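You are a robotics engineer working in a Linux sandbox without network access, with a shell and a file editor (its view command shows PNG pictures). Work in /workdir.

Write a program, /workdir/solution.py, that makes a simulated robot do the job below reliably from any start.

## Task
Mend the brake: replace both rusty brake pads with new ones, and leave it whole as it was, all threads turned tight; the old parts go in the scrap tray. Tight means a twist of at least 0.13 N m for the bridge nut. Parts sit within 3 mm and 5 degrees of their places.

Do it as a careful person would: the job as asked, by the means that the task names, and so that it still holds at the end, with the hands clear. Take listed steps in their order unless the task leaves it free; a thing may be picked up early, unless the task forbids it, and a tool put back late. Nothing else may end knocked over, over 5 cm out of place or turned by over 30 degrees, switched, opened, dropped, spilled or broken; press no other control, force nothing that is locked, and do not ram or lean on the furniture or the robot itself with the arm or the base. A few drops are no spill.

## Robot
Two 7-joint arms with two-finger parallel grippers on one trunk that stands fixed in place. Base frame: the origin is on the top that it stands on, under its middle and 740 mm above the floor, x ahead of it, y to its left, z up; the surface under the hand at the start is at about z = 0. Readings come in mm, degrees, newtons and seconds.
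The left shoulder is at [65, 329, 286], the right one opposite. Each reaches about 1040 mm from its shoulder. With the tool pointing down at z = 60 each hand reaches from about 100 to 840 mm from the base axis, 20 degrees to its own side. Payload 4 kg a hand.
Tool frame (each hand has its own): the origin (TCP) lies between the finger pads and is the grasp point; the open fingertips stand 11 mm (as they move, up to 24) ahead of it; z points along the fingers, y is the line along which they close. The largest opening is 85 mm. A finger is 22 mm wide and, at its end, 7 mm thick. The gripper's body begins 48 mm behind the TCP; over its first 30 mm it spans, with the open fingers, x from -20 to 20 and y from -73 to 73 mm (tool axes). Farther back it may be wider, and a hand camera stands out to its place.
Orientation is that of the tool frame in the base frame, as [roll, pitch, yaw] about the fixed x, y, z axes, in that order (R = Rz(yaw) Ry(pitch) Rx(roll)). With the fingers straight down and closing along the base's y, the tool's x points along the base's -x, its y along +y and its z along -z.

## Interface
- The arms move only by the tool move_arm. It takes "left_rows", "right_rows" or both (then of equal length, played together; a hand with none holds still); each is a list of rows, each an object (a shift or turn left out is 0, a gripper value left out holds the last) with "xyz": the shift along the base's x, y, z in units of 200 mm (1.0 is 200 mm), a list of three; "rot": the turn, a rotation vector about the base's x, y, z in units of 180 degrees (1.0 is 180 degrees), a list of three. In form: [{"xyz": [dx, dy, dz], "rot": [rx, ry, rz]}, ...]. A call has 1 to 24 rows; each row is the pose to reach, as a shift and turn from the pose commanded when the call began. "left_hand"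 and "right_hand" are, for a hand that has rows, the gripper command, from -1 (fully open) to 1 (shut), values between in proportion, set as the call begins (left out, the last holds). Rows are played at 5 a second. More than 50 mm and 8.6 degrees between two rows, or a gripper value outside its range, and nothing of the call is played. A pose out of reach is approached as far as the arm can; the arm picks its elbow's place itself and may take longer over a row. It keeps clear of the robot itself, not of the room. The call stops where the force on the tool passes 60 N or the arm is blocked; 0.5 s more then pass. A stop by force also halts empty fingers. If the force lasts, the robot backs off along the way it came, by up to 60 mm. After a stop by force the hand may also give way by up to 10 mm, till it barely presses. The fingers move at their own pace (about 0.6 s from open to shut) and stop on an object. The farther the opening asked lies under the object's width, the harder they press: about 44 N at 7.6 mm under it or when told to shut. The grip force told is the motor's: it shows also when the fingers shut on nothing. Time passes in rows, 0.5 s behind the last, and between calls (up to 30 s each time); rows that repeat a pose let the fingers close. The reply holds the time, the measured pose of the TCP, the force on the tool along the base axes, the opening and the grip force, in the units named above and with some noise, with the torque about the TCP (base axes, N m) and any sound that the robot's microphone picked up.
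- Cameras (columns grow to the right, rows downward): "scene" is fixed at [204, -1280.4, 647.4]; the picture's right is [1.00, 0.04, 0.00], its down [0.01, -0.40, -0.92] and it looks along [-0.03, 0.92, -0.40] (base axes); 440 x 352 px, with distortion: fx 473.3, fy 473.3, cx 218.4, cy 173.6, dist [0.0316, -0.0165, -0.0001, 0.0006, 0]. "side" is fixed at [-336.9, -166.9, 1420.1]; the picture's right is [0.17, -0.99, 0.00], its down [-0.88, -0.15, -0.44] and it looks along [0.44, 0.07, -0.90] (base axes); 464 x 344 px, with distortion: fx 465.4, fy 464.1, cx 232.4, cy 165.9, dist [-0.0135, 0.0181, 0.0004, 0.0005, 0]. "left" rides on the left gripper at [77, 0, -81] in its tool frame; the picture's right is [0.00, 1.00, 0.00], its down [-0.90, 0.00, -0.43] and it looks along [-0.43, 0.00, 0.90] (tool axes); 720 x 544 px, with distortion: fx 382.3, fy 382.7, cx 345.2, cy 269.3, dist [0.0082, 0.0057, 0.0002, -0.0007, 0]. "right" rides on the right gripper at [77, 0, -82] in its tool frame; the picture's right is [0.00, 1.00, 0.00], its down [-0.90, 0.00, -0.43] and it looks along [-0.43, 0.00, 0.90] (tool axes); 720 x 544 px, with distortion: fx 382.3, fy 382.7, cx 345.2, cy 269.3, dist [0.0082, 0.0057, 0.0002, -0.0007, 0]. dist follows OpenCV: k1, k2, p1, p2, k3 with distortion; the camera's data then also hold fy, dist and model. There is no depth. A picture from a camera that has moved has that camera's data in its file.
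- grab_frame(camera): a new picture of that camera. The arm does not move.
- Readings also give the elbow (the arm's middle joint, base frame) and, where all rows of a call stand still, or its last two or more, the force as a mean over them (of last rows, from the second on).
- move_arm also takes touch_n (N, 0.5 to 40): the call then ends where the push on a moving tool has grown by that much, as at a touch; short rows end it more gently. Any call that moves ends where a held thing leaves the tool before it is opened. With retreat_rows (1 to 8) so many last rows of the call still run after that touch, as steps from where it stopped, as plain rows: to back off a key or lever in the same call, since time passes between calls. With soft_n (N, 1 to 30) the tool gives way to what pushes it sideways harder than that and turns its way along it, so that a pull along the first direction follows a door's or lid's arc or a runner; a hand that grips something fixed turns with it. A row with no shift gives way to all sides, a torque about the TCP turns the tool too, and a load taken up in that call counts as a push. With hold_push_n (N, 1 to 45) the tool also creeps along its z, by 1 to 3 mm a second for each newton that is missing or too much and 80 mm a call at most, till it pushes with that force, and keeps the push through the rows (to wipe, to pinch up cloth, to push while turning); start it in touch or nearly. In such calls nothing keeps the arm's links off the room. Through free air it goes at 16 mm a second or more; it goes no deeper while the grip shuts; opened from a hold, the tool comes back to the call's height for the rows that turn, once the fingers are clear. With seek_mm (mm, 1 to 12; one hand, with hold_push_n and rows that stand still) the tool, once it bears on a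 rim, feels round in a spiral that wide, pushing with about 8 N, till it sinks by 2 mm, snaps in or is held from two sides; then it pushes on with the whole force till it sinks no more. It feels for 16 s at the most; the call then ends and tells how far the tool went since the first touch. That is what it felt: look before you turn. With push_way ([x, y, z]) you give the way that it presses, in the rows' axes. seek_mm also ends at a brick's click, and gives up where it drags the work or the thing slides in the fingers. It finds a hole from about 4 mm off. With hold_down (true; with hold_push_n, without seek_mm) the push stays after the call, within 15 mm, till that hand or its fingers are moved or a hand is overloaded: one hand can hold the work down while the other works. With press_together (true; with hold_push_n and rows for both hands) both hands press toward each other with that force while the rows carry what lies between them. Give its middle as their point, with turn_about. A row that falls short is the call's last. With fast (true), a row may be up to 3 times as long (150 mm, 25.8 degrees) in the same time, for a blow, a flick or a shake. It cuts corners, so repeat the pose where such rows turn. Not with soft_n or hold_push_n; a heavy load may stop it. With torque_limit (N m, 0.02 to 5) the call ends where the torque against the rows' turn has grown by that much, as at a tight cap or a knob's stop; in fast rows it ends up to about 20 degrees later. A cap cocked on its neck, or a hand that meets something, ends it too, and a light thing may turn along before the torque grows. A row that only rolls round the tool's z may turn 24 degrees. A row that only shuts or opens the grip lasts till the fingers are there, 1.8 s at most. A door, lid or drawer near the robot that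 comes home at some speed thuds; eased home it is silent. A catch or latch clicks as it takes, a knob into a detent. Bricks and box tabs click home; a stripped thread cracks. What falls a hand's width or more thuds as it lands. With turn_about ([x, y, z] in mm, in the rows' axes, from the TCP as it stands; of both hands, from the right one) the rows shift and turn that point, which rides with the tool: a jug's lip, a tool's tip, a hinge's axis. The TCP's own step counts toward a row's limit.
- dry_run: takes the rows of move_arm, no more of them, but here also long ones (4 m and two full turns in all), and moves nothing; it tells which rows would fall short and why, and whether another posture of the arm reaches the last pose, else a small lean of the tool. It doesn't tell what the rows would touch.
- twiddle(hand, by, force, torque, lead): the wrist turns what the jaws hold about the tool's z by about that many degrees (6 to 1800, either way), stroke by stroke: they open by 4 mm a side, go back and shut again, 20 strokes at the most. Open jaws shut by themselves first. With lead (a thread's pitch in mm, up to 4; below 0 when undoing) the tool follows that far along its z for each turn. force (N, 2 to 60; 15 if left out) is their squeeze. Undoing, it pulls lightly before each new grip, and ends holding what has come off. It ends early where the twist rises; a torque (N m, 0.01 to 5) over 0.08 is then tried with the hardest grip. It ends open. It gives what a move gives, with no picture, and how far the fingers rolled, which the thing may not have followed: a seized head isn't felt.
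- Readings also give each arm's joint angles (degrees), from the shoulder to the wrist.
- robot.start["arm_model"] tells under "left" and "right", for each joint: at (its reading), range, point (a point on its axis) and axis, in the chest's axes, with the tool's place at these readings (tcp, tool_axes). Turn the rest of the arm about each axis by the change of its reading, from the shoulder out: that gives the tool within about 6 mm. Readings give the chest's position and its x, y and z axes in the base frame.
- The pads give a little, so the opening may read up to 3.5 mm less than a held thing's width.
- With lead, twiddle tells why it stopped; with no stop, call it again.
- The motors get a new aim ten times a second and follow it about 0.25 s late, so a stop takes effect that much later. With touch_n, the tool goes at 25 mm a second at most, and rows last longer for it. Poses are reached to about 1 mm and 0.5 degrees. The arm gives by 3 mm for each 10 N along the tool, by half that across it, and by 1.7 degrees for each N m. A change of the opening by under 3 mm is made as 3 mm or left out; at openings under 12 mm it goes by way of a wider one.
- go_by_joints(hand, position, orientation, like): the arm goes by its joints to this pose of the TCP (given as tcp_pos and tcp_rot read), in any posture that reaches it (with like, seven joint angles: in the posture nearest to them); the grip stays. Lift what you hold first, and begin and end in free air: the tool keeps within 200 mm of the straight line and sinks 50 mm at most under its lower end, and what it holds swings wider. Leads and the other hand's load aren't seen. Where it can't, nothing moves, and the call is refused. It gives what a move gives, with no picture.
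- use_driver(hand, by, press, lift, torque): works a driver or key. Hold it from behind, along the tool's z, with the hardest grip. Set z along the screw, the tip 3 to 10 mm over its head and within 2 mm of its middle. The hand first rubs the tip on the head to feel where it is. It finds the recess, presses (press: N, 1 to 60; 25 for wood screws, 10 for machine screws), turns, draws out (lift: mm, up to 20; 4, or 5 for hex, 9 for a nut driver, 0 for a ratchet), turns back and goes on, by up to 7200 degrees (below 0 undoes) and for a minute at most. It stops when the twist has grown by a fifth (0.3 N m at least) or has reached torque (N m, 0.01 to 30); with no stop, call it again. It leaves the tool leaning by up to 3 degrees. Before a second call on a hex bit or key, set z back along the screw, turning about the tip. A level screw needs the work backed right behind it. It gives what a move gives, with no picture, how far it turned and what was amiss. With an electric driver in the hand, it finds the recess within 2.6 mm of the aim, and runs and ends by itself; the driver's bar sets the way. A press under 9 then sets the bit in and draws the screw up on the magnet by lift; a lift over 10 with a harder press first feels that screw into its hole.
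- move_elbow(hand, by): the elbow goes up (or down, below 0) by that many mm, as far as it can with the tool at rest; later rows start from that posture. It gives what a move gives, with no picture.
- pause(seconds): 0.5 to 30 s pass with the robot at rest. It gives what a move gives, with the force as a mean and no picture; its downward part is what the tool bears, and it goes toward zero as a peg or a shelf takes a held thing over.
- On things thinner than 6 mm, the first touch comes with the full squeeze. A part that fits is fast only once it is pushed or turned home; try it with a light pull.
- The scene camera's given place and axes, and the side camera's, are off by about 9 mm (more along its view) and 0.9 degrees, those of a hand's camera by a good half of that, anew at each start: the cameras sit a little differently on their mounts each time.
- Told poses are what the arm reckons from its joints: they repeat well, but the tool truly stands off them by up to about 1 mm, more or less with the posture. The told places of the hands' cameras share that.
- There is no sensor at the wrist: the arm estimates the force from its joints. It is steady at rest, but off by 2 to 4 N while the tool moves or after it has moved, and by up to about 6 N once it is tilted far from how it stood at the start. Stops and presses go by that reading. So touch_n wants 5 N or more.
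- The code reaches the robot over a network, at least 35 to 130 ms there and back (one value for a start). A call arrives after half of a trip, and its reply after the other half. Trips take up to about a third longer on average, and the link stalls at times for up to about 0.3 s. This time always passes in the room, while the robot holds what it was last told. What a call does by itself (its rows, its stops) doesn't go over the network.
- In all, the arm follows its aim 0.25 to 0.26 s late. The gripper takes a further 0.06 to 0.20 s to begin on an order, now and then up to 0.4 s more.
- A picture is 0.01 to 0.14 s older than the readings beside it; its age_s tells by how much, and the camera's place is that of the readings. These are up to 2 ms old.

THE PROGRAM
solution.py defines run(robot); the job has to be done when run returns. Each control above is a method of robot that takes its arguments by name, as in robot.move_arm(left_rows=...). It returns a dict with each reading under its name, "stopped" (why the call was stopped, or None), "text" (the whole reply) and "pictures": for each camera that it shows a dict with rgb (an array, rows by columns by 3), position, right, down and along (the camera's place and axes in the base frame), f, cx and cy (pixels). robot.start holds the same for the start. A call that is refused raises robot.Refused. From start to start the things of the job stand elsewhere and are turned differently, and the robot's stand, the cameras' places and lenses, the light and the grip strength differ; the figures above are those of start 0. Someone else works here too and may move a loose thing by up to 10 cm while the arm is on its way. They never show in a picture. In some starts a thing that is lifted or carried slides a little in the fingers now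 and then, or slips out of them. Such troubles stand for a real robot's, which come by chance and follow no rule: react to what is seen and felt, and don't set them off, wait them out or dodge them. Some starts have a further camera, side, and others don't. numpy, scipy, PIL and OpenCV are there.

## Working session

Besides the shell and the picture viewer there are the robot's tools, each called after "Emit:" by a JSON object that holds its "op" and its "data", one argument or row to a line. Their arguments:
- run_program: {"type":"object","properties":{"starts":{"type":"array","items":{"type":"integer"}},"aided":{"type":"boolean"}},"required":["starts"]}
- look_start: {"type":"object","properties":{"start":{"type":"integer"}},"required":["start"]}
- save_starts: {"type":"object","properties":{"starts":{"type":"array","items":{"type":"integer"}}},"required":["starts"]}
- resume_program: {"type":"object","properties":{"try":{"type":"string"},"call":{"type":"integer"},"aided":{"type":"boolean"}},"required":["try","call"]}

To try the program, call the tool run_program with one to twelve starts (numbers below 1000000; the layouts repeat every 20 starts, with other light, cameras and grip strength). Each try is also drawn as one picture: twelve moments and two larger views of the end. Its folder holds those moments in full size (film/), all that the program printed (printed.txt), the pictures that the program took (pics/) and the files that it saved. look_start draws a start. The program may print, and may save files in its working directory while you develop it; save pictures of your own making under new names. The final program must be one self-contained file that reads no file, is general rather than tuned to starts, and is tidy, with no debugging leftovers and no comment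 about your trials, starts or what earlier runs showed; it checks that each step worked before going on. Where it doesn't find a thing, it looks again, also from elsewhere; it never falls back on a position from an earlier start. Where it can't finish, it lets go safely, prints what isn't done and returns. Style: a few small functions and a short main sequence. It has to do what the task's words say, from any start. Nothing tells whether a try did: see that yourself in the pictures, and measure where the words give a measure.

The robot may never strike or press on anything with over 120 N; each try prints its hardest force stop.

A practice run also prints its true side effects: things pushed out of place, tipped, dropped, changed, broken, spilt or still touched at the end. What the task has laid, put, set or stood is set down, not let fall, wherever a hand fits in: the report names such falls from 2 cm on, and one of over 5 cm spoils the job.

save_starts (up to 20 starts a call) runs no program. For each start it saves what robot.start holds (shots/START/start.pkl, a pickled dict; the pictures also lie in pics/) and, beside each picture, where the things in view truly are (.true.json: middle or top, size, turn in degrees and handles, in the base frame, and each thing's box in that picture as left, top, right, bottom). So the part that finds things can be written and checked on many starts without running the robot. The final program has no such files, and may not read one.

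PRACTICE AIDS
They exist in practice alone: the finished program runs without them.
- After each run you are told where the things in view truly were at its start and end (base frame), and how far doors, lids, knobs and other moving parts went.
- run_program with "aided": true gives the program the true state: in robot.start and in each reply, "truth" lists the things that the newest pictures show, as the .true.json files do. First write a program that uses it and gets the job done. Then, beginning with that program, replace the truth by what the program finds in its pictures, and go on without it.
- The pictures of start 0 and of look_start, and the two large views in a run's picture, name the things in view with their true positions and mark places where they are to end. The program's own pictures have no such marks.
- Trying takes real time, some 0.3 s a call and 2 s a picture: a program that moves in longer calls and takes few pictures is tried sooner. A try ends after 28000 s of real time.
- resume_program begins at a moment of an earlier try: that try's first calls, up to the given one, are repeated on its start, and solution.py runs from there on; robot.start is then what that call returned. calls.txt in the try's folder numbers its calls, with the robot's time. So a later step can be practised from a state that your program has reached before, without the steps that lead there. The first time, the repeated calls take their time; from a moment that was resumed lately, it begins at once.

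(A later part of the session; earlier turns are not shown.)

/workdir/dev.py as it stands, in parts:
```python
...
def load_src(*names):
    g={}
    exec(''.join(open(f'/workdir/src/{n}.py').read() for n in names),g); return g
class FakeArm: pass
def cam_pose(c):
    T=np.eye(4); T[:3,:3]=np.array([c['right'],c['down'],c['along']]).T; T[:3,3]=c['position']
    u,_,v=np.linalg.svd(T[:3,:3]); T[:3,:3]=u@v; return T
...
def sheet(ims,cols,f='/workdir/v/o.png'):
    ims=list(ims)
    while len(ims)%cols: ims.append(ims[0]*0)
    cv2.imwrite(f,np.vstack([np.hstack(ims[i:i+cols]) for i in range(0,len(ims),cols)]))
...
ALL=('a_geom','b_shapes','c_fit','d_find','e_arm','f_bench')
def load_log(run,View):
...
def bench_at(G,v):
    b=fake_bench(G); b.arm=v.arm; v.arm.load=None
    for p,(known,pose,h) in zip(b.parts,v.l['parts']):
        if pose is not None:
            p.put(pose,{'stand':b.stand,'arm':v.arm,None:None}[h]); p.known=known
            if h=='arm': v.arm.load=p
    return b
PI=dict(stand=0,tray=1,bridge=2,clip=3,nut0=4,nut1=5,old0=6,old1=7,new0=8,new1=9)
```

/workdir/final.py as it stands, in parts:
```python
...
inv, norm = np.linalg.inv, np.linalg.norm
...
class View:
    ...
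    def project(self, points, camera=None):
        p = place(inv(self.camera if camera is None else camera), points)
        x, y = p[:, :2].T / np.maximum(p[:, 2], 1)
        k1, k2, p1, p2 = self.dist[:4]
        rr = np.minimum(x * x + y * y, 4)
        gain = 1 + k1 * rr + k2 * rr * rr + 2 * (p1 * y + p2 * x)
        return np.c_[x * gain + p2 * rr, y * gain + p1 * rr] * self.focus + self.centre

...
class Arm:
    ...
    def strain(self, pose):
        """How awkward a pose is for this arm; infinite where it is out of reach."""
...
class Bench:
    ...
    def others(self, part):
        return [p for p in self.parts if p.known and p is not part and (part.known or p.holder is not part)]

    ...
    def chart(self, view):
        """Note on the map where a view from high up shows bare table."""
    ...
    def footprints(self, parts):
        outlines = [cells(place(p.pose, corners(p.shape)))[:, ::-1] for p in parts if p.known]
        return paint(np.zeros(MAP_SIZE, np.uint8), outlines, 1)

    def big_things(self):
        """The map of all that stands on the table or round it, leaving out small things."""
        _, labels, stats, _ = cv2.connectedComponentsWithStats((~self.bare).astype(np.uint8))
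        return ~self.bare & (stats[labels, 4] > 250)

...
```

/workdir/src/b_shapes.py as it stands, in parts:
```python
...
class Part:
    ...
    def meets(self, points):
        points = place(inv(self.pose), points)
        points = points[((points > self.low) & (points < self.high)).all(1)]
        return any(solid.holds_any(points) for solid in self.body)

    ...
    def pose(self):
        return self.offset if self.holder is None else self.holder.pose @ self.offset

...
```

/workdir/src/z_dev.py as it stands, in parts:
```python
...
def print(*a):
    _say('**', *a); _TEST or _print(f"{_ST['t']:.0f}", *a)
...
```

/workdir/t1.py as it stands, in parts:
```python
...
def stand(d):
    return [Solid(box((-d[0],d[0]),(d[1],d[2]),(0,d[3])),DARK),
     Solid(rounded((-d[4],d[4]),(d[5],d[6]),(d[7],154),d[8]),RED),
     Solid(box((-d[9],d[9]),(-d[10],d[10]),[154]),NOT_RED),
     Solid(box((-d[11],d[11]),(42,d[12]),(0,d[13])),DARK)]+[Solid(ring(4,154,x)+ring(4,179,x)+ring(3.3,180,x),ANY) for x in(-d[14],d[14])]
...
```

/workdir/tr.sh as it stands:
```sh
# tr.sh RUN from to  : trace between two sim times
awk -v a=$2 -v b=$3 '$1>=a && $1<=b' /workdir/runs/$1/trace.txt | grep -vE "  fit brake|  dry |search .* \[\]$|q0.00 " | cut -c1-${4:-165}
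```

```bash
cd /workdir && sh tr.sh 019_start3 306 1000 | grep -vE "  load |  took " | head -90
```

```text
306 #183 ===== park bridge nut cpu 14
314 #188 choose left bridge nut w17 rest0>0 lean 0>0 twist 29 9 [-47   0 176] [-20 180   0] cpu 15
316 #190   fit bridge nut z312 q0.76 lead 0.40 err [-0.5 -0.3  0.7] 1.4
320 #193   fit bridge nut z243 q0.72 lead 0.40 err [-0.6 -0.1  0.7] -1.4
329 #201 ** the bridge nut does not come free
338 #209   search bridge nut at [-47   0 399] [(0.63, '[ 274.3  -66.4 -166.6] 11.8'), (0.6, '[ -53.7   53.3 -178.9] rest1')]
344 #215 measure bridge nut 0.43 tilt 0 [ 99 326   0] err [ 324.8  -52.6 -168. ] 1.9
347 #218   search bridge nut at [229  -1 399] [(0.96, '[ -55.3  -57.7 -168.9] 10.0'), (0.93, '[-165.8  -12.4 -176.7] rest1')]
351 #224 measure bridge nut 0.50 tilt 0 [108 -55  16] err [ -63.1  -52.  -163.9] rest1
354 #230 measure bridge nut 0.00 tilt 0 [ -33 -165    2] err [-165.8  -14.1 -173.3] -29.0
359 #236 measure bridge nut 0.38 tilt 0 [-248 -101    8] err [-111.9  194.7 -178.4] rest1
362 #239   search bridge nut at [-169   80  399] [(1.18, '[ 332.7  378.7 -178.4] rest1'), (1.1, '[ 332.1  380.9 -178.2] rest1')]
372 #246 measure bridge nut 0.58 tilt 0 [-418  341    8] err [ 331.6  378.4 -178.4] rest1
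384 #257 measure bridge nut 0.54 tilt 0 [-406  324    8] err [ 321.9  370.  -178.4] rest1
388 #261   search bridge nut at [  1  -1 400] [(0.8, '[-216.1  -54.6 -172. ] rest1'), (0.78, '[-212.6  -54.6 -171.8] rest1')]
394 #267 measure bridge nut 0.00 tilt 0 [ 102 -213   -1] err [-214.3  -54.6 -168.6] 0.0
398 #273 measure bridge nut 0.43 tilt 0 [-237 -114    8] err [-125.3  185.9 -178.4] rest1
402 #276   search bridge nut at [  1 219 400] [(1.05, '[ 323.4  387.3 -178. ] rest1'), (0.82, '[  68.8  -56.7 -170.9] rest1')]
407 #282 measure bridge nut 0.61 tilt 0 [61 50  7] err [  49.3  -14.3 -160.5] -29.7
411 #288 measure bridge nut 0.59 tilt 0 [61 50  7] err [  49.1  -13.9 -160.5] -29.8
414 #291   search bridge nut at [196 -52 400] [(0.98, '[-157.   -19.8 -174.9] -9.0'), (0.92, '[-160.9  -18.  -178.7] rest1')]
418 #294   search bridge nut at [-251  220  400] [(1.07, '[ 322.5  368.5 -179.1] rest1'), (0.9, '[ -55.1   58.1 -176.6] 0.7')]
421 #300 measure bridge nut 0.65 tilt 0 [-97 -60   7] err [ -60.2   49.9 -167.5] -28.9
424 #303   search bridge nut at [-69 -26 400] [(0.84, '[ -56.    53.3 -175.1] 3.0'), (0.83, '[-45.9  13.8 -25.6] rest1')]
428 #309 measure bridge nut 0.00 tilt 0 [-61 -44 153] err [-44.2  13.8 -22.2] -29.0
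435 #314   search bridge nut at [-47   1 289] [(0.65, '[ 197.6  -49.1 -171.1] rest1'), (0.6, '[ 195.9  -51.2 -171.2] rest1')]
440 #320 measure bridge nut 0.28 tilt 0 [ 79 225   8] err [ 234.1  -25.7 -171.4] rest1
444 #326 measure bridge nut 0.21 tilt 0 [ 65 240   8] err [ 231.6  -27.9 -171.4] rest1
447 #329   search bridge nut at [231   1 290] [(1.0, '[-249.8   27.7 -172.5] rest1'), (0.96, '[-128.3  171.9 -176.4] 21.0')]
453 #337 measure bridge nut 0.50 tilt 0 [  60 -213    0] err [-214.  -13. -168.] -19.9
460 #343 measure bridge nut 0.37 tilt 0 [-247 -102    8] err [-112.7  193.9 -178.4] rest1
463 #346   search bridge nut at [-171   79  290] [(0.96, '[ 338.1  372.8 -179. ] rest1'), (0.8, '[ 332.9  367.2 -174.1] 1.0')]
472 #353 measure bridge nut 0.44 tilt 0 [-485  336    8] err [ 332.4  425.9 -178.4] rest1
478 #357   search bridge nut at [  0   0 290] [(0.85, '[ -59.6  -55.1 -168.5] 20.2'), (0.84, '[ -61.4  -55.6 -171.2] rest1')]
481 #360   search bridge nut at [  0 221 289] [(0.96, '[ 326.9  401.9 -177.9] rest1'), (0.95, '[ 326.9  398.3 -180.3] rest1')]
490 #367 measure bridge nut 0.53 tilt 0 [-418  340    8] err [ 331.3  378.2 -178.4] rest1
499 #375 measure bridge nut 0.51 tilt 0 [-417  343    8] err [ 333.9  377.  -178.4] rest1
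508 #382 measure bridge nut 0.57 tilt 0 [-419  340    8] err [ 331.2  378.5 -178.4] rest1
516 #386   search bridge nut at [196 -54 290] [(0.96, '[ -59.3  -55.5 -171.1] rest1'), (0.84, '[  47.5  -12.9 -170. ] 9.9')]
518 #392 measure bridge nut 0.00 tilt 0 [ 340 -115   -2] err [-116.1 -293.  -169.7] 0.0
522 #395   search bridge nut at [-251  220  290] [(1.06, '[ 326.1  371.2 -178.8] rest1'), (0.85, '[-146.4  277.2 -175. ] 10.6')]
526 #401 measure bridge nut 0.43 tilt 0 [-283  -99    8] err [-105.2  246.1 -178.4] rest1
530 #407 measure bridge nut 0.41 tilt 0 [-282  -99    8] err [-104.7  245.5 -178.4] rest1
532 #410   search bridge nut at [-69 -26 291] [(0.69, '[-169.8   11.2 -168.6] 10.1'), (0.68, '[ -2.1  23.8 -21. ] 2.7')]
536 #419 measure bridge nut 0.43 tilt 0 [  54 -227    8] err [-215.4   -6.9 -171.4] rest1
540 #425 measure bridge nut 0.00 tilt 0 [-71  -2 154] err [ -2.1  23.8 -21. ] -29.0
543 #434 measure bridge nut 0.42 tilt 0 [  53 -211    0] err [-212.2   -5.3 -168. ] -9.8
572 #448 calibrated right [ 76.52  -3.33 -79.83 -20.6  -20.62  88.43] err [-1.5 -0.   0. ] 0.1
576 #451   search bridge nut at [-47   1 400] [(1.0, '[ -62.6   52.4 -175.1] 21.1'), (0.93, '[-224.9  -29.5 -170.5] rest1')]
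581 #459 measure bridge nut 0.49 tilt 0 [  42 -212    0] err [-213.8    4.3 -168. ] -20.0
586 #462   search bridge nut at [208  26 400] [(1.19, '[ 234.6 -373.6 -172. ] rest1'), (1.05, '[ 234.  -377.  -171.9] rest1')]
592 #468 measure bridge nut 0.67 tilt 0 [433 195   9] err [ 190.2 -374.2 -171.4] rest1
596 #474 measure bridge nut 0.54 tilt 0 [419 197   9] err [ 192.4 -360.7 -171.4] rest1
599 #480 measure bridge nut 0.00 tilt 0 [281 238  -1] err [ 236.7 -233.6 -169. ] 0.0
603 #493   search bridge nut at [120 132 400] [(1.06, '[-131.9  108.9 -180. ] rest1'), (0.96, '[-16.7  12.3 -21.4] 1.0')]
607 #512 measure bridge nut 0.00 tilt 0 [-155 -129   -2] err [-130.4  108.  -176.6] -29.0
612 #541 measure bridge nut 0.00 tilt 0 [-60 -16 153] err [-18.1  13.3 -21.9] -29.0
615 #556   search bridge nut at [ 72  79 402] [(0.98, '[-228.7  -48.9 -172. ] rest1'), (0.93, '[-232.2  -48.7 -172.1] rest1')]
620 #562 measure bridge nut 0.51 tilt 0 [ 103 -207    0] err [-208.7  -56.7 -168. ] -10.0
624 #565   search bridge nut at [  0 220 400] [(1.05, '[-14.8   0.1 -20.5] -9.6'), (0.95, '[-20.9  -1.  -25. ] rest1')]
629 #571 measure bridge nut 1.25 tilt 0 [-47   0 175] err [-1.5 -0.1  0.4] 0.2
637 #576 choose right bridge nut w17 rest0>0 lean 0>0 twist 17 8 [-47   0 176] [-20 180   0] cpu 60
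640 #578   fit bridge nut z314 q0.71 lead 0.40 err [-1.6 -0.1  0.6] -2.5
645 #581   fit bridge nut z243 q0.59 lead 0.40 err [-1.8 -0.2  0.6] -1.6
654 #589 ** the bridge nut does not come free
663 #597   search bridge nut at [-47  -2 399] [(0.95, '[ -62.2   53.1 -174.6] 2.2'), (0.88, '[-222.   -27.6 -169.3] rest1')]
667 #603 measure bridge nut 0.57 tilt 0 [-102  -61    7] err [ -61.1   55.4 -167.5] 11.5
673 #611 measure bridge nut 0.58 tilt 0 [  43 -211    0] err [-212.2    5.6 -168. ] 10.8
677 #614   search bridge nut at [208  27 401] [(1.14, '[ 234.  -370.  -170.2] rest1'), (1.05, '[ 233.9 -366.5 -170.3] rest1')]
684 #620 measure bridge nut 0.67 tilt 0 [435 197   8] err [ 191.1 -375.8 -171.4] rest1
687 #626 measure bridge nut 0.64 tilt 0 [438 196   8] err [ 190.6 -379.2 -171.4] rest1
691 #632 measure bridge nut 0.65 tilt 0 [293 191   8] err [ 189.9 -234.  -171.4] rest1
695 #635   search bridge nut at [-111   91  400] [(1.03, '[ -8.8  -9.7 -23. ] -7.8'), (0.97, '[ -59.3   55.5 -174.3] 12.1')]
699 #641 measure bridge nut 1.21 tilt 0 [-46  -1 175] err [-1.1  0.1  0.4] 0.3
709 #646 choose right bridge nut w17 rest0>0 lean 0>0 twist 17 8 [-47   0 176] [-20 180   0] cpu 68
712 #648   fit bridge nut z314 q0.68 lead 0.40 err [-1.3  0.4  0.8] -1.8
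717 #651   fit bridge nut z243 q0.59 lead 0.40 err [-1.5 -0.3  0.7] -2.8
726 #659 ** the bridge nut does not come free
735 #667   search bridge nut at [-47  -2 399] [(0.88, '[-222.9  -20.2 -168.2] -21.1'), (0.86, '[  0.1  25.5 -22.6] rest1')]
739 #676 measure bridge nut 0.39 tilt 0 [  39 -211    0] err [-211.3    5.4 -168. ] 8.6
744 #682 measure bridge nut 0.00 tilt 0 [-73  -2 155] err [ -1.6  25.5 -19.2] -26.0
748 #688 measure bridge nut 0.00 tilt 0 [ 344 -111    0] err [-108.  -299.  -168.1] -1.0
750 #691   search bridge nut at [206  26 399] [(1.23, '[ 236.1 -372.3 -171.7] rest1'), (1.11, '[ 235.5 -375.7 -171.7] rest1')]
754 #697 measure bridge nut 0.54 tilt 0 [423 191   0] err [ 195.2 -374.2 -168. ] -21.6
759 #703 measure bridge nut 0.57 tilt 0 [423 191   0] err [ 194.6 -373.7 -168. ] 28.7
764 #709 measure bridge nut 0.66 tilt 0 [281 194   8] err [ 194.5 -219.8 -171.4] rest1
767 #712   search bridge nut at [-112   89  399] [(0.93, '[ -63.2   49.1 -178.1] rest1'), (0.93, '[-238.1  -36.7 -171.4] rest1')]
771 #718 measure bridge nut 0.51 tilt 0 [-111  -57   16] err [ -64.8   54.1 -170.9] rest1
776 #724 measure bridge nut 0.15 tilt 0 [  44 -225    8] err [-216.1    8.3 -171.4] rest1
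780 #729   search bridge nut at [  0  -1 400] [(1.01, '[ -29.    50.7 -174.9] -16.2'), (1.0, '[ 269.2 -219.5 -170.9] rest1')]
```

```bash
cd /workdir && cat > t19.py <<'E'
from dev import *
G=load_src(*ALL,'g_job'); inv=np.linalg.inv
def rebuild(run,n):
    L,V=load_log(run,G['View']); n=max(k for k in V if k<=n); b=bench_at(G,V[n])
    for l in L['views']:
        if l['n']<=n and l['T'][2,3]>350 and l['tag']!='use ': b.chart(V[l['n']])
    b.arms=[]
    for side,sg in (('left',1),('right',-1)):
        a=G['Arm'].__new__(G['Arm']); a.side=side; a.sign=sg; a.shoulder=np.array([65,sg*329,286.]); a.load=None; b.arms.append(a)
    b.arm=b.arms[0]; return b
if __name__=='__main__':
    run,n,k=sys.argv[1].split(':'); b=rebuild(run,int(n)); part=b.parts[PI[k]]; S=inv(b.stand.pose)
    crowded=b.big_things()&~b.footprints([b.stand,b.tray]).astype(bool); spots=G['free_spots'](b,part)
    print('part',(S@part.pose)[:3,3],'axis',(S@part.pose)[:3,2],[(S@s)[:2,3] for s in spots])
    for h in part.holds:
        s=part.pose@h.pose; f=G['hindrance'](b,part,s,h.width,crowded)
        pts=G['place'](s,G['hand_points'](h.width+12)); col=np.vstack([pts+(0,0,r) for r in range(0,121,15)]); col=col[col[:,2]<200]
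        hit=[o.name for o in b.others(part) if o.meets(col)]
        print(h.width,round(G['lean_of'](s)),'dir',np.round((S@s)[:3,2],1),'cam',np.round((S@s)[:2,0],1),'cost',round(f,0),[round(a.strain(s),0) for a in b.arms],'low',round(pts[:,2].min(),1),hit)
E
python3 t19.py 019_start21:1110:nut0
```

```text
Traceback (most recent call last):
  File "/workdir/t19.py", line 12, in <module>
    run,n,k=sys.argv[1].split(':'); b=rebuild(run,int(n)); part=b.parts[PI[k]]; S=inv(b.stand.pose)
                                      ~~~~~~~^^^^^^^^^^^^
  File "/workdir/t19.py", line 4, in rebuild
    L,V=load_log(run,G['View']); n=max(k for k in V if k<=n); b=bench_at(G,V[n])
                                   ~~~^^^^^^^^^^^^^^^^^^^^^^
ValueError: max() iterable argument is empty
```

```bash
cd /workdir && sh tr.sh 019_start18 1227 1700 | grep -vE "  load |  took |search" | head -70
```

```text
1227 #962 measure bridge nut 1.22 tilt 0 [-64 314   8] err [ 4.   0.8 -0.4] rest1 TILT 90
1227 #962 ===== _loose bridge nut cpu 117
1249 #971 choose left bridge nut w24 rest1>1 lean 0>0 twist -64 10 [-64 314   8] [ -1 175   9] cpu 119
1252 #973   fit bridge nut z136 q0.60 lead 0.05 err [ 4.   1.3 -0.4] rest1 TILT 90
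1256 #976   fit bridge nut z65 q0.55 lead 0.05 err [ 3.6  1.6 -0.4] rest1 TILT 90
1277 #992   fit bridge nut z76 q0.60 lead 0.05 err [ 1.7  4.4 -0.3] rest1 TILT 90
1287 #997 choose left bridge nut w24 rest1>1 lean 0>0 twist 9 1 [ -5 177   9] [-81 175   9] cpu 122
1290 #999   fit bridge nut z136 q0.51 lead 0.05 err [ 2.1  4.1 -0.3] rest1 TILT 90
1294 #1002   fit bridge nut z66 q0.63 lead 0.05 err [ 1.6  4.2 -0.3] rest1 TILT 90
1314 #1018   fit bridge nut z76 q0.56 lead 0.05 err [ 1.4  4.1 -0.3] rest1 TILT 90
1323 #1023 choose left bridge nut w24 rest1>1 lean 0>0 twist 0 10 [-84 177   9] [ -1 175   9] cpu 125
1326 #1025   fit bridge nut z136 q0.55 lead 0.05 err [ 1.4  3.6 -0.3] rest1 TILT 90
1331 #1028   fit bridge nut z66 q0.65 lead 0.05 err [ 1.1  3.5 -0.3] rest1 TILT 90
1350 #1044   fit bridge nut z77 q0.69 lead 0.05 err [ 1.7  3.6 -0.3] rest1 TILT 90
1361 #1049 choose left bridge nut w24 rest1>1 lean 0>0 twist 9 1 [ -5 177   9] [-81 175   9] cpu 128
1363 #1051   fit bridge nut z136 q0.53 lead 0.05 err [ 1.8  3.5 -0.3] rest1 TILT 90
1368 #1054   fit bridge nut z66 q0.61 lead 0.05 err [ 1.6  3.5 -0.2] rest1 TILT 90
1387 #1070   fit bridge nut z77 q0.60 lead 0.05 err [ 1.5  4.3 -0.3] rest1 TILT 90
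1396 #1075 choose left bridge nut w24 rest1>1 lean 0>0 twist 0 10 [-85 177   9] [ -1 175   9] cpu 131
1399 #1077   fit bridge nut z136 q0.53 lead 0.05 err [ 1.5  3.5 -0.3] rest1 TILT 90
1404 #1080   fit bridge nut z66 q0.66 lead 0.05 err [ 1.4  4.  -0.3] rest1 TILT 90
1423 #1096   fit bridge nut z76 q0.69 lead 0.05 err [ 1.9  3.6 -0.3] rest1 TILT 90
1423 #1096 ** the bridge nut cannot be brought to its seat
1444 #1105 choose left bridge nut w24 rest1>1 lean 0>0 twist 9 1 [ -5 177   9] [-81 175   9] cpu 134
1447 #1107   fit bridge nut z137 q0.57 lead 0.05 err [ 1.6  3.4 -0.3] rest1 TILT 90
1452 #1110   fit bridge nut z66 q0.63 lead 0.05 err [ 1.5  3.6 -0.3] rest1 TILT 90
1470 #1126   fit bridge nut z77 q0.53 lead 0.05 err [ 1.7  4.2 -0.3] rest1 TILT 90
1480 #1131 choose left bridge nut w24 rest1>1 lean 0>0 twist 0 10 [-86 177   9] [ -1 175   9] cpu 137
1483 #1133   fit bridge nut z136 q0.56 lead 0.05 err [ 2.2  3.9 -0.3] rest1 TILT 90
1487 #1136   fit bridge nut z66 q0.68 lead 0.05 err [ 1.6  3.9 -0.3] rest1 TILT 90
1505 #1152   fit bridge nut z77 q0.66 lead 0.05 err [ 1.2  3.7 -0.3] rest1 TILT 90
1515 #1157 choose left bridge nut w24 rest1>1 lean 0>0 twist 9 1 [ -5 178   9] [-81 175   9] cpu 140
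1518 #1159   fit bridge nut z135 q0.54 lead 0.05 err [ 1.8  3.8 -0.3] rest1 TILT 90
1522 #1162   fit bridge nut z66 q0.69 lead 0.05 err [ 1.5  4.  -0.3] rest1 TILT 90
1540 #1178   fit bridge nut z79 q0.63 lead 0.05 err [ 1.2  4.  -0.3] rest1 TILT 90
1550 #1183 choose left bridge nut w24 rest1>1 lean 0>0 twist 0 10 [-85 177   9] [ -1 175   9] cpu 143
1552 #1185   fit bridge nut z136 q0.56 lead 0.05 err [ 1.4  3.4 -0.3] rest1 TILT 90
1557 #1188   fit bridge nut z65 q0.65 lead 0.05 err [ 0.8  3.4 -0.3] rest1 TILT 90
1575 #1204   fit bridge nut z77 q0.63 lead 0.05 err [ 1.8  3.3 -0.3] rest1 TILT 90
1584 #1209 choose left bridge nut w24 rest1>1 lean 0>0 twist 10 1 [ -6 178   9] [-81 175   9] cpu 146
1587 #1211   fit bridge nut z136 q0.57 lead 0.05 err [ 2.1  3.2 -0.3] rest1 TILT 90
1592 #1214   fit bridge nut z66 q0.65 lead 0.05 err [ 1.5  3.4 -0.3] rest1 TILT 90
1610 #1230   fit bridge nut z76 q0.59 lead 0.05 err [ 1.6  3.7 -0.3] rest1 TILT 90
1610 #1230 ** the bridge nut cannot be brought to its seat
1632 #1239 choose left bridge nut w24 rest1>1 lean 0>0 twist -1 10 [-85 177   9] [ -1 175   9] cpu 149
1634 #1241   fit bridge nut z136 q0.55 lead 0.05 err [ 1.5  3.4 -0.3] rest1 TILT 90
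1639 #1244   fit bridge nut z66 q0.67 lead 0.05 err [ 1.1  3.6 -0.3] rest1 TILT 90
1656 #1260   fit bridge nut z77 q0.69 lead 0.05 err [ 1.   4.4 -0.3] rest1 TILT 90
1666 #1265 choose left bridge nut w24 rest1>1 lean 0>0 twist 10 1 [ -6 178   9] [-81 175   9] cpu 152
1669 #1267   fit bridge nut z136 q0.51 lead 0.05 err [ 1.6  4.1 -0.3] rest1 TILT 90
1673 #1270   fit bridge nut z66 q0.60 lead 0.05 err [ 1.3  4.2 -0.3] rest1 TILT 90
1693 #1286   fit bridge nut z75 q0.58 lead 0.05 err [ 1.5  4.  -0.3] rest1 TILT 90
```

```bash
cd /workdir && cat dev.py; ls runs/019_start21/pics | head -5; ls runs/019_start21/pics | wc -l; ls runs/019_start13/pics | wc -l; df -h /workdir | tail -1
```

```text
import pickle,glob,sys,os,json
import numpy as np,cv2
np.set_printoptions(precision=2,suppress=True,linewidth=200)
def load_src(*names):
    g={}
    exec(''.join(open(f'/workdir/src/{n}.py').read() for n in names),g); return g
class FakeArm: pass
def cam_pose(c):
    T=np.eye(4); T[:3,:3]=np.array([c['right'],c['down'],c['along']]).T; T[:3,3]=c['position']
    u,_,v=np.linalg.svd(T[:3,:3]); T[:3,:3]=u@v; return T
def load_run(run,View):
    L=pickle.load(open(f'/workdir/runs/{run}/log.pkl','rb'))
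    fs=[f for f in sorted(glob.glob(f'/workdir/runs/{run}/pics/*.png')) if '/000_' not in f]
    arms={}; out=[]
    for l,f in zip(L,fs):
        a=arms.get(l['side'])
        if a is None: a=arms[l['side']]=FakeArm(); a.mount=np.linalg.inv(l['T'])@cam_pose(l['cam']); a.told=a.mount.copy()
        a.pose=l['T']; a.opening=l['w']
        pic=dict(l['cam'],rgb=cv2.imread(f)[...,::-1]); v=View(pic,a); v.l=l; v.raw=pic['rgb']; v.f=f; out.append(v)
    return out
def draw(v,items,crop=None,S=2,size=None):
    im=cv2.resize(np.ascontiguousarray(v.raw[...,::-1]),None,fx=S,fy=S,interpolation=cv2.INTER_CUBIC); allp=[]
    for shape,pose in items:
        pts,n,t=v.outline(shape,pose); px=v.project(pts@pose[:3,:3].T+pose[:3,3]); allp.append(px)
        for p in px: cv2.circle(im,tuple(np.round(((p+.5)*S-.5)*16).astype(int)),14,(255,255,0),-1,cv2.LINE_AA,4)
    if crop:
        p=np.vstack(allp); c=(p.min(0)+p.max(0))/2 if len(p) else np.array([360,272]); h=int((np.ptp(p,axis=0).max()/2+15)*S) if len(p) else 200
        im=cv2.resize(cv2.getRectSubPix(im,(2*h,2*h),tuple(map(float,c*S))),(crop,crop),interpolation=cv2.INTER_AREA)
    return im
def sheet(ims,cols,f='/workdir/v/o.png'):
    ims=list(ims)
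    while len(ims)%cols: ims.append(ims[0]*0)
    cv2.imwrite(f,np.vstack([np.hstack(ims[i:i+cols]) for i in range(0,len(ims),cols)]))
def bundle(G,groups,make,d,dspread,reaches=(6,4,3,2,2),mount=True,pspread=(3,3,0,0,0,2),noise=(.4,.4,.4,.06,.06,.06)):
    """groups: list of [pose, views]; make(d)->shape. Fits dims, group poses, mounts, per view noise"""
    from scipy.spatial import cKDTree
    moved,place=G['moved'],G['place']
    d=np.array(d,float); d0=d.copy(); dspread=np.array(dspread,float)
    arms=list({id(v.arm):v.arm for _,vs in groups for v in vs}.values())
    allv=[(gi,v) for gi,(_,vs) in enumerate(groups) for v in vs]
    K=len(d); n=K+6*len(arms)+6*len(groups)+6*len(allv)
    sc=np.r_[dspread,np.tile((5,5,5,1,1,1) if mount else (0,)*6,len(arms)),np.tile(pspread,len(groups)),np.tile(noise,len(allv))]
    x=np.zeros(n); m0=[a.mount.copy() for a in arms]; p0=[g[0].copy() for g in groups]; t0=[v.tool.copy() for _,v in allv]
    for reach in reaches:
        S=make(d); Sd=[make(d+.1*np.eye(K)[k]) for k in range(K)]
        J=[];r=[];w=[]
        for vi,(gi,v) in enumerate(allv):
            P=groups[gi][0]; pts,nr,tg,cl=v.edges(S,P,reach)
            if len(pts)==0: continue
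            f=lambda p,P=P,C=v.camera:((v.project(place(P,p),C)-tg)*nr).sum(1)
            r0=f(pts); j=np.zeros((len(pts),n))
            # derivative of each point by dims: from the segment it lies on
            allp=np.vstack([s.points for s in S if s.tint is not None]); own=np.concatenate([[i]*len(s.points) for i,s in enumerate(S) if s.tint is not None])
            segs=[];off=0
            for s in S:
                if s.tint is None: continue
                lp=cv2.convexHull(v.project(place(P,s.points)).astype(np.float32),returnPoints=False)[:,0]+off; off+=len(s.points); segs+=list(zip(lp,np.roll(lp,-1)))
            segs=np.array(segs); A,Bq=allp[segs[:,0]],allp[segs[:,1]]
            t=(((pts[:,None]-A)*(Bq-A)).sum(2)/(((Bq-A)**2).sum(1)+1e-9)).clip(0,1); e=np.linalg.norm(A+t[...,None]*(Bq-A)-pts[:,None],axis=2); b=e.argmin(1); t=t[np.arange(len(b)),b][:,None]
            for k in range(K):
                if dspread[k]:
                    ap=np.vstack([s.points for s in Sd[k] if s.tint is not None]); j[:,k]=(f(ap[segs[b,0]]*(1-t)+ap[segs[b,1]]*t)-r0)/.1
            ai=[id(a) for a in arms].index(id(v.arm))
            for k in range(6):
                E=moved(.05*np.eye(6)[k])
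                j[:,K+6*ai+k]=(f(pts,C=v.camera@E)-r0)/.05
                j[:,K+6*len(arms)+6*gi+k]=(f(pts,P=P@E)-r0)/.05
                j[:,K+6*len(arms)+6*len(groups)+6*vi+k]=(f(pts,C=v.tool@E@v.arm.mount)-r0)/.05
            J.append(j);r.append(r0);w.append(cl)
        J=np.vstack(J);r=np.concatenate(r);w=np.concatenate(w); fr=np.flatnonzero(sc); J=J[:,fr]; ch=np.zeros(len(fr))
        for width in np.geomspace(reach,reach/4,5):
            W=J.T*w/(1+((r+J@ch)/width)**2)**2
            ch=-np.linalg.solve(W@J+np.diag(sc[fr]**-2.),W@r+x[fr]/sc[fr]**2)
        x[fr]+=ch; d=d0+x[:K]
        for i,a in enumerate(arms): a.mount=m0[i]@moved(x[K+6*i:K+6*i+6])
        o=K+6*len(arms)
        for i,g in enumerate(groups): g[0]=p0[i]@moved(x[o+6*i:o+6*i+6])
        o+=6*len(groups)
        for i,(_,v) in enumerate(allv): v.tool=t0[i]@moved(x[o+6*i:o+6*i+6])
    e=r+J@ch
    print('dims',d,'inl',np.mean(np.abs(e)<1).round(2),'med',np.median(np.abs(e)).round(2))
    for (_,v),t in zip(allv,t0): v.fixed=v.tool; v.tool=t
    return d,x[o:].reshape(-1,6)
def truth(v,name,near=None):
    L=[t for t in v.l['truth'] if t['name']==name]
    if not L: return None
    t=min(L,key=lambda t:0 if near is None else np.linalg.norm(np.array(t['centre'])-near))
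    a=np.radians(t['yaw']); T=np.eye(4); T[:2,:2]=[[np.cos(a),-np.sin(a)],[np.sin(a),np.cos(a)]]; T[:3,3]=[*t['centre'][:2],t['foot_top_z'][0]]; return T
ALL=('a_geom','b_shapes','c_fit','d_find','e_arm','f_bench')
def load_log(run,View):
    L=pickle.load(open(f'/workdir/runs/{run}/log.pkl','rb'))
    fs=[f for f in sorted(glob.glob(f'/workdir/runs/{run}/pics/*.png')) if '/000_' not in f]; fs.sort(key=lambda f:int(f.split('/')[-1].split('_')[0]))
    V={}
    class Lazy(dict):
        def __missing__(s,n):
            l,f=V[n]; a=FakeArm(); a.mount=l['mount']; a.pose=l['T']; a.opening=l['w']; a.calibrated=True
            pic=dict(l['cam'],rgb=cv2.imread(f)[...,::-1]); v=View(pic,a); v.l=l; v.raw=pic['rgb']; v.f=f; v.n=n; return v
    for l,f in zip(L['views'],fs): V[l['n']]=(l,f)
    return L,Lazy()
def shapes(G): return {'brake':G['STAND'],'scrap tray':G['TRAY'],'bridge':G['BRIDGE'],'clip':G['CLIP'],'bridge nut':G['NUT'],'rusty pad':G['pad_shape'](G['ANY']),'new pad':G['pad_shape'](G['BLUE'])}
def fit_image(G,V,f,size=390,pose=None):
    S=shapes(G); v=V[f['n']]; v.hiders[1:]=[(S[n],p) for n,p in f['hiders'] if n!='scrap tray']
    im=draw(v,[(S[f['name']],f['pose'] if pose is None else pose)],size,S=3); cv2.putText(im,f"{v.f.split('/')[3]} #{f['n']} q{f['q']:.2f}",(3,14),0,.5,(0,255,255),1); return im
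def fake_bench(G):
    b=G['Bench'].__new__(G['Bench']); A=G['Arm']; G['Arm']=lambda *a:FakeArm()
    class R: start={}
    b.__init__(R); G['Arm']=A; return b
def centre(G,part,pose):
    p=G['corners'](part.shape); return G['place'](pose,(p.min(0)+p.max(0))/2)
def bench_at(G,v):
    b=fake_bench(G); b.arm=v.arm; v.arm.load=None
    for p,(known,pose,h) in zip(b.parts,v.l['parts']):
        if pose is not None:
            p.put(pose,{'stand':b.stand,'arm':v.arm,None:None}[h]); p.known=known
            if h=='arm': v.arm.load=p
    return b
PI=dict(stand=0,tray=1,bridge=2,clip=3,nut0=4,nut1=5,old0=6,old1=7,new0=8,new1=9)
000_left.json
000_left.png
000_right.json
000_right.png
000_scene.json
524
182
/dev/vda        252G  4.5G   77G   6% /
```

```bash
cd /workdir && sed -i "s/n=max(k for k in V if k<=n)/n=max(l['n'] for l in L['views'] if l['n']<=n)/" t19.py && python3 t19.py 019_start21:1110:nut0 && python3 t19.py 019_start13:424:nut0
```

```text
part [-59.62 100.06   8.8 ] axis [-0.75 -0.66  0.  ] [array([-10., 190.]), array([-60., 200.]), array([-110.,  190.])]
19.8 0 dir [ 0. -0. -1.] cam [0.7 0.7] cost inf [np.float64(1.0), np.float64(5.0)] low 2.0 ['brake']
19.8 20 dir [-0.3 -0.2 -0.9] cam [0.7 0.6] cost inf [np.float64(1.0), np.float64(5.0)] low 2.0 ['brake']
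19.8 20 dir [ 0.3  0.2 -0.9] cam [0.7 0.6] cost inf [np.float64(1.0), np.float64(9.0)] low 2.0 ['brake']
19.8 40 dir [-0.5 -0.4 -0.8] cam [0.6 0.5] cost inf [np.float64(1.0), np.float64(4.0)] low 2.0 ['brake']
19.8 40 dir [ 0.5  0.4 -0.8] cam [0.6 0.5] cost inf [inf, np.float64(36.0)] low 2.0 ['brake']
19.8 50 dir [-0.6 -0.5 -0.6] cam [0.5 0.4] cost inf [np.float64(0.0), np.float64(3.0)] low -5.8 ['brake']
19.8 50 dir [ 0.6  0.5 -0.6] cam [0.5 0.4] cost inf [inf, np.float64(72.0)] low 2.0 ['brake']
19.8 0 dir [-0.  0. -1.] cam [-0.7 -0.7] cost inf [np.float64(49.0), np.float64(4.0)] low 2.0 ['brake']
19.8 20 dir [ 0.3  0.2 -0.9] cam [-0.7 -0.6] cost inf [np.float64(43.0), np.float64(3.0)] low 2.0 ['brake']
19.8 20 dir [-0.3 -0.2 -0.9] cam [-0.7 -0.6] cost inf [np.float64(53.0), np.float64(4.0)] low 2.0 ['brake']
19.8 40 dir [ 0.5  0.4 -0.8] cam [-0.6 -0.5] cost inf [inf, np.float64(20.0)] low 2.0 ['brake', 'scrap tray']
19.8 40 dir [-0.5 -0.4 -0.8] cam [-0.6 -0.5] cost inf [np.float64(55.0), np.float64(5.0)] low 2.0 ['brake']
19.8 50 dir [ 0.6  0.5 -0.6] cam [-0.5 -0.4] cost inf [inf, np.float64(52.0)] low -5.8 ['brake', 'scrap tray']
19.8 50 dir [-0.6 -0.5 -0.6] cam [-0.5 -0.4] cost inf [np.float64(55.0), np.float64(6.0)] low 2.0 ['brake']
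24 0 dir [-0. -0. -1.] cam [ 0.7 -0.7] cost inf [np.float64(4.0), np.float64(47.0)] low 2.4 ['brake', 'rusty pad']
24 15 dir [-0.2  0.2 -1. ] cam [ 0.6 -0.7] cost inf [np.float64(3.0), np.float64(42.0)] low 2.4 ['brake', 'bridge', 'rusty pad', 'rusty pad']
24 15 dir [ 0.2 -0.2 -1. ] cam [ 0.6 -0.7] cost inf [np.float64(4.0), np.float64(51.0)] low 2.4 ['brake']
24 30 dir [-0.3  0.4 -0.9] cam [ 0.6 -0.6] cost inf [np.float64(22.0), inf] low 2.4 ['brake', 'bridge', 'bridge nut', 'rusty pad', 'rusty pad']
24 30 dir [ 0.3 -0.4 -0.9] cam [ 0.6 -0.6] cost inf [np.float64(5.0), np.float64(53.0)] low 2.4 ['brake']
24 0 dir [ 0.  0. -1.] cam [-0.7  0.7] cost inf [np.float64(5.0), np.float64(1.0)] low 2.4 ['brake']
24 15 dir [ 0.2 -0.2 -1. ] cam [-0.6  0.7] cost inf [np.float64(5.0), np.float64(1.0)] low 2.4 ['brake']
24 15 dir [-0.2  0.2 -1. ] cam [-0.6  0.7] cost inf [np.float64(6.0), np.float64(2.0)] low 2.4 ['brake']
24 30 dir [ 0.3 -0.4 -0.9] cam [-0.6  0.6] cost inf [np.float64(4.0), np.float64(1.0)] low 2.4 ['brake']
24 30 dir [-0.3  0.4 -0.9] cam [-0.6  0.6] cost inf [np.float64(30.0), inf] low 2.4 ['brake', 'bridge', 'rusty pad']
24.2 0 dir [-0. -0. -1.] cam [ 0.7 -0.7] cost inf [np.float64(4.0), np.float64(47.0)] low 2.5 ['brake', 'rusty pad']
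24.2 0 dir [ 0.  0. -1.] cam [-0.7  0.7] cost inf [np.float64(5.0), np.float64(1.0)] low 2.5 ['brake']
24.2 0 dir [-0. -0. -1.] cam [ 0.7 -0.7] cost inf [np.float64(4.0), np.float64(47.0)] low 2.5 ['brake', 'rusty pad']
24.2 0 dir [ 0.  0. -1.] cam [-0.7  0.7] cost inf [np.float64(5.0), np.float64(1.0)] low 2.5 ['brake']
part [-19.34 135.67 234.36] axis [-0.  0.  1.] [array([-10., 180.]), array([-60., 180.]), array([-110.,  180.])]
17 0 dir [ 0. -0. -1.] cam [0.1 1. ] cost 0.0 [np.float64(3.0), np.float64(3.0)] low 237.6 []
17 0 dir [ 0. -0. -1.] cam [-0.8  0.6] cost 0.0 [np.float64(6.0), np.float64(0.0)] low 237.6 []
17 0 dir [ 0. -0. -1.] cam [-0.9 -0.4] cost 0.0 [np.float64(59.0), np.float64(3.0)] low 237.6 []
17 0 dir [ 0. -0. -1.] cam [-0.1 -1. ] cost 0.0 [np.float64(11.0), np.float64(9.0)] low 237.6 []
17 0 dir [ 0. -0. -1.] cam [ 0.8 -0.6] cost 0.0 [np.float64(3.0), np.float64(61.0)] low 237.6 []
17 0 dir [ 0. -0. -1.] cam [0.9 0.4] cost 0.0 [np.float64(0.0), np.float64(6.0)] low 237.6 []
17.2 0 dir [ 0. -0. -1.] cam [0.1 1. ] cost 0.0 [np.float64(3.0), np.float64(3.0)] low 243.2 []
17.2 0 dir [ 0. -0. -1.] cam [-0.8  0.6] cost 0.0 [np.float64(6.0), np.float64(0.0)] low 243.2 []
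17.2 0 dir [ 0. -0. -1.] cam [-0.9 -0.4] cost 0.0 [np.float64(59.0), np.float64(3.0)] low 243.2 []
17.2 0 dir [ 0. -0. -1.] cam [-0.1 -1. ] cost 0.0 [np.float64(11.0), np.float64(9.0)] low 243.2 []
17.2 0 dir [ 0. -0. -1.] cam [ 0.8 -0.6] cost 0.0 [np.float64(3.0), np.float64(61.0)] low 243.2 []
17.2 0 dir [ 0. -0. -1.] cam [0.9 0.4] cost 0.0 [np.float64(0.0), np.float64(6.0)] low 243.2 []
```

```bash
cd /workdir && ls runs/019_start21/film | head -20 && python3 - <<'E'
from dev import *
G=load_src(*ALL)
c=json.load(open('start0/pics/000_scene.json')); im=cv2.imread('start0/pics/000_scene.png'); S=4
T=cam_pose(c); A=FakeArm(); A.pose=T; A.mount=np.eye(4); A.opening=85
v=G['View'](dict(c,rgb=im[...,::-1]),A)
big=cv2.resize(im,None,fx=S,fy=S,interpolation=cv2.INTER_CUBIC)
P=G['tool'](375.4,-20.8,399.4,180)
for b in (G['box']((55,100),(-25,25),(-115,-70)),G['box']((-45,45),(-60,60),(-360,-85))):
    h=cv2.convexHull(((v.project(G['place'](P,b))+.5)*S).astype(np.int32)); cv2.polylines(big,[h],1,(0,255,255),1)
p=(v.project(P[None,:3,3])[0]*S).astype(int); cv2.imwrite('v/o.png',big[max(0,p[1]-620):p[1]+80,p[0]-300:p[0]+300])
E
```

```text
00_0s.png
01_55s.png
02_99s.png
03_181s.png
04_253s.png
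05_393s.png
06_542s.png
07_786s.png
08_919s.png
09_1135s.png
10_1326s.png
11_1559s.png
```

View /workdir/v/o.png

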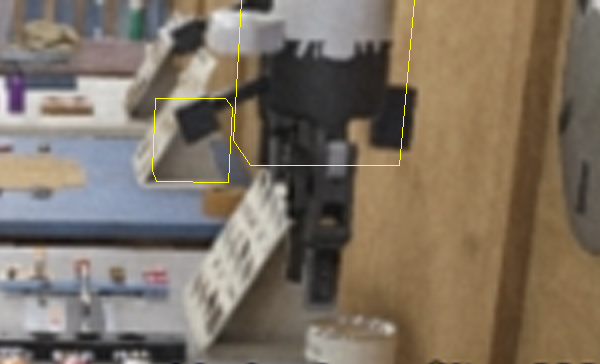

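```bash
cd /workdir && python3 - <<'E'
from dev import *
ims=[cv2.imread(f) for f in sorted(glob.glob('runs/019_start21/film/*.png'))]
print(ims[0].shape)
sheet([cv2.resize(ims[i],None,fx=1,fy=1) for i in (2,3,7,9)],2)
E
```

```text
(400, 640, 3)
```

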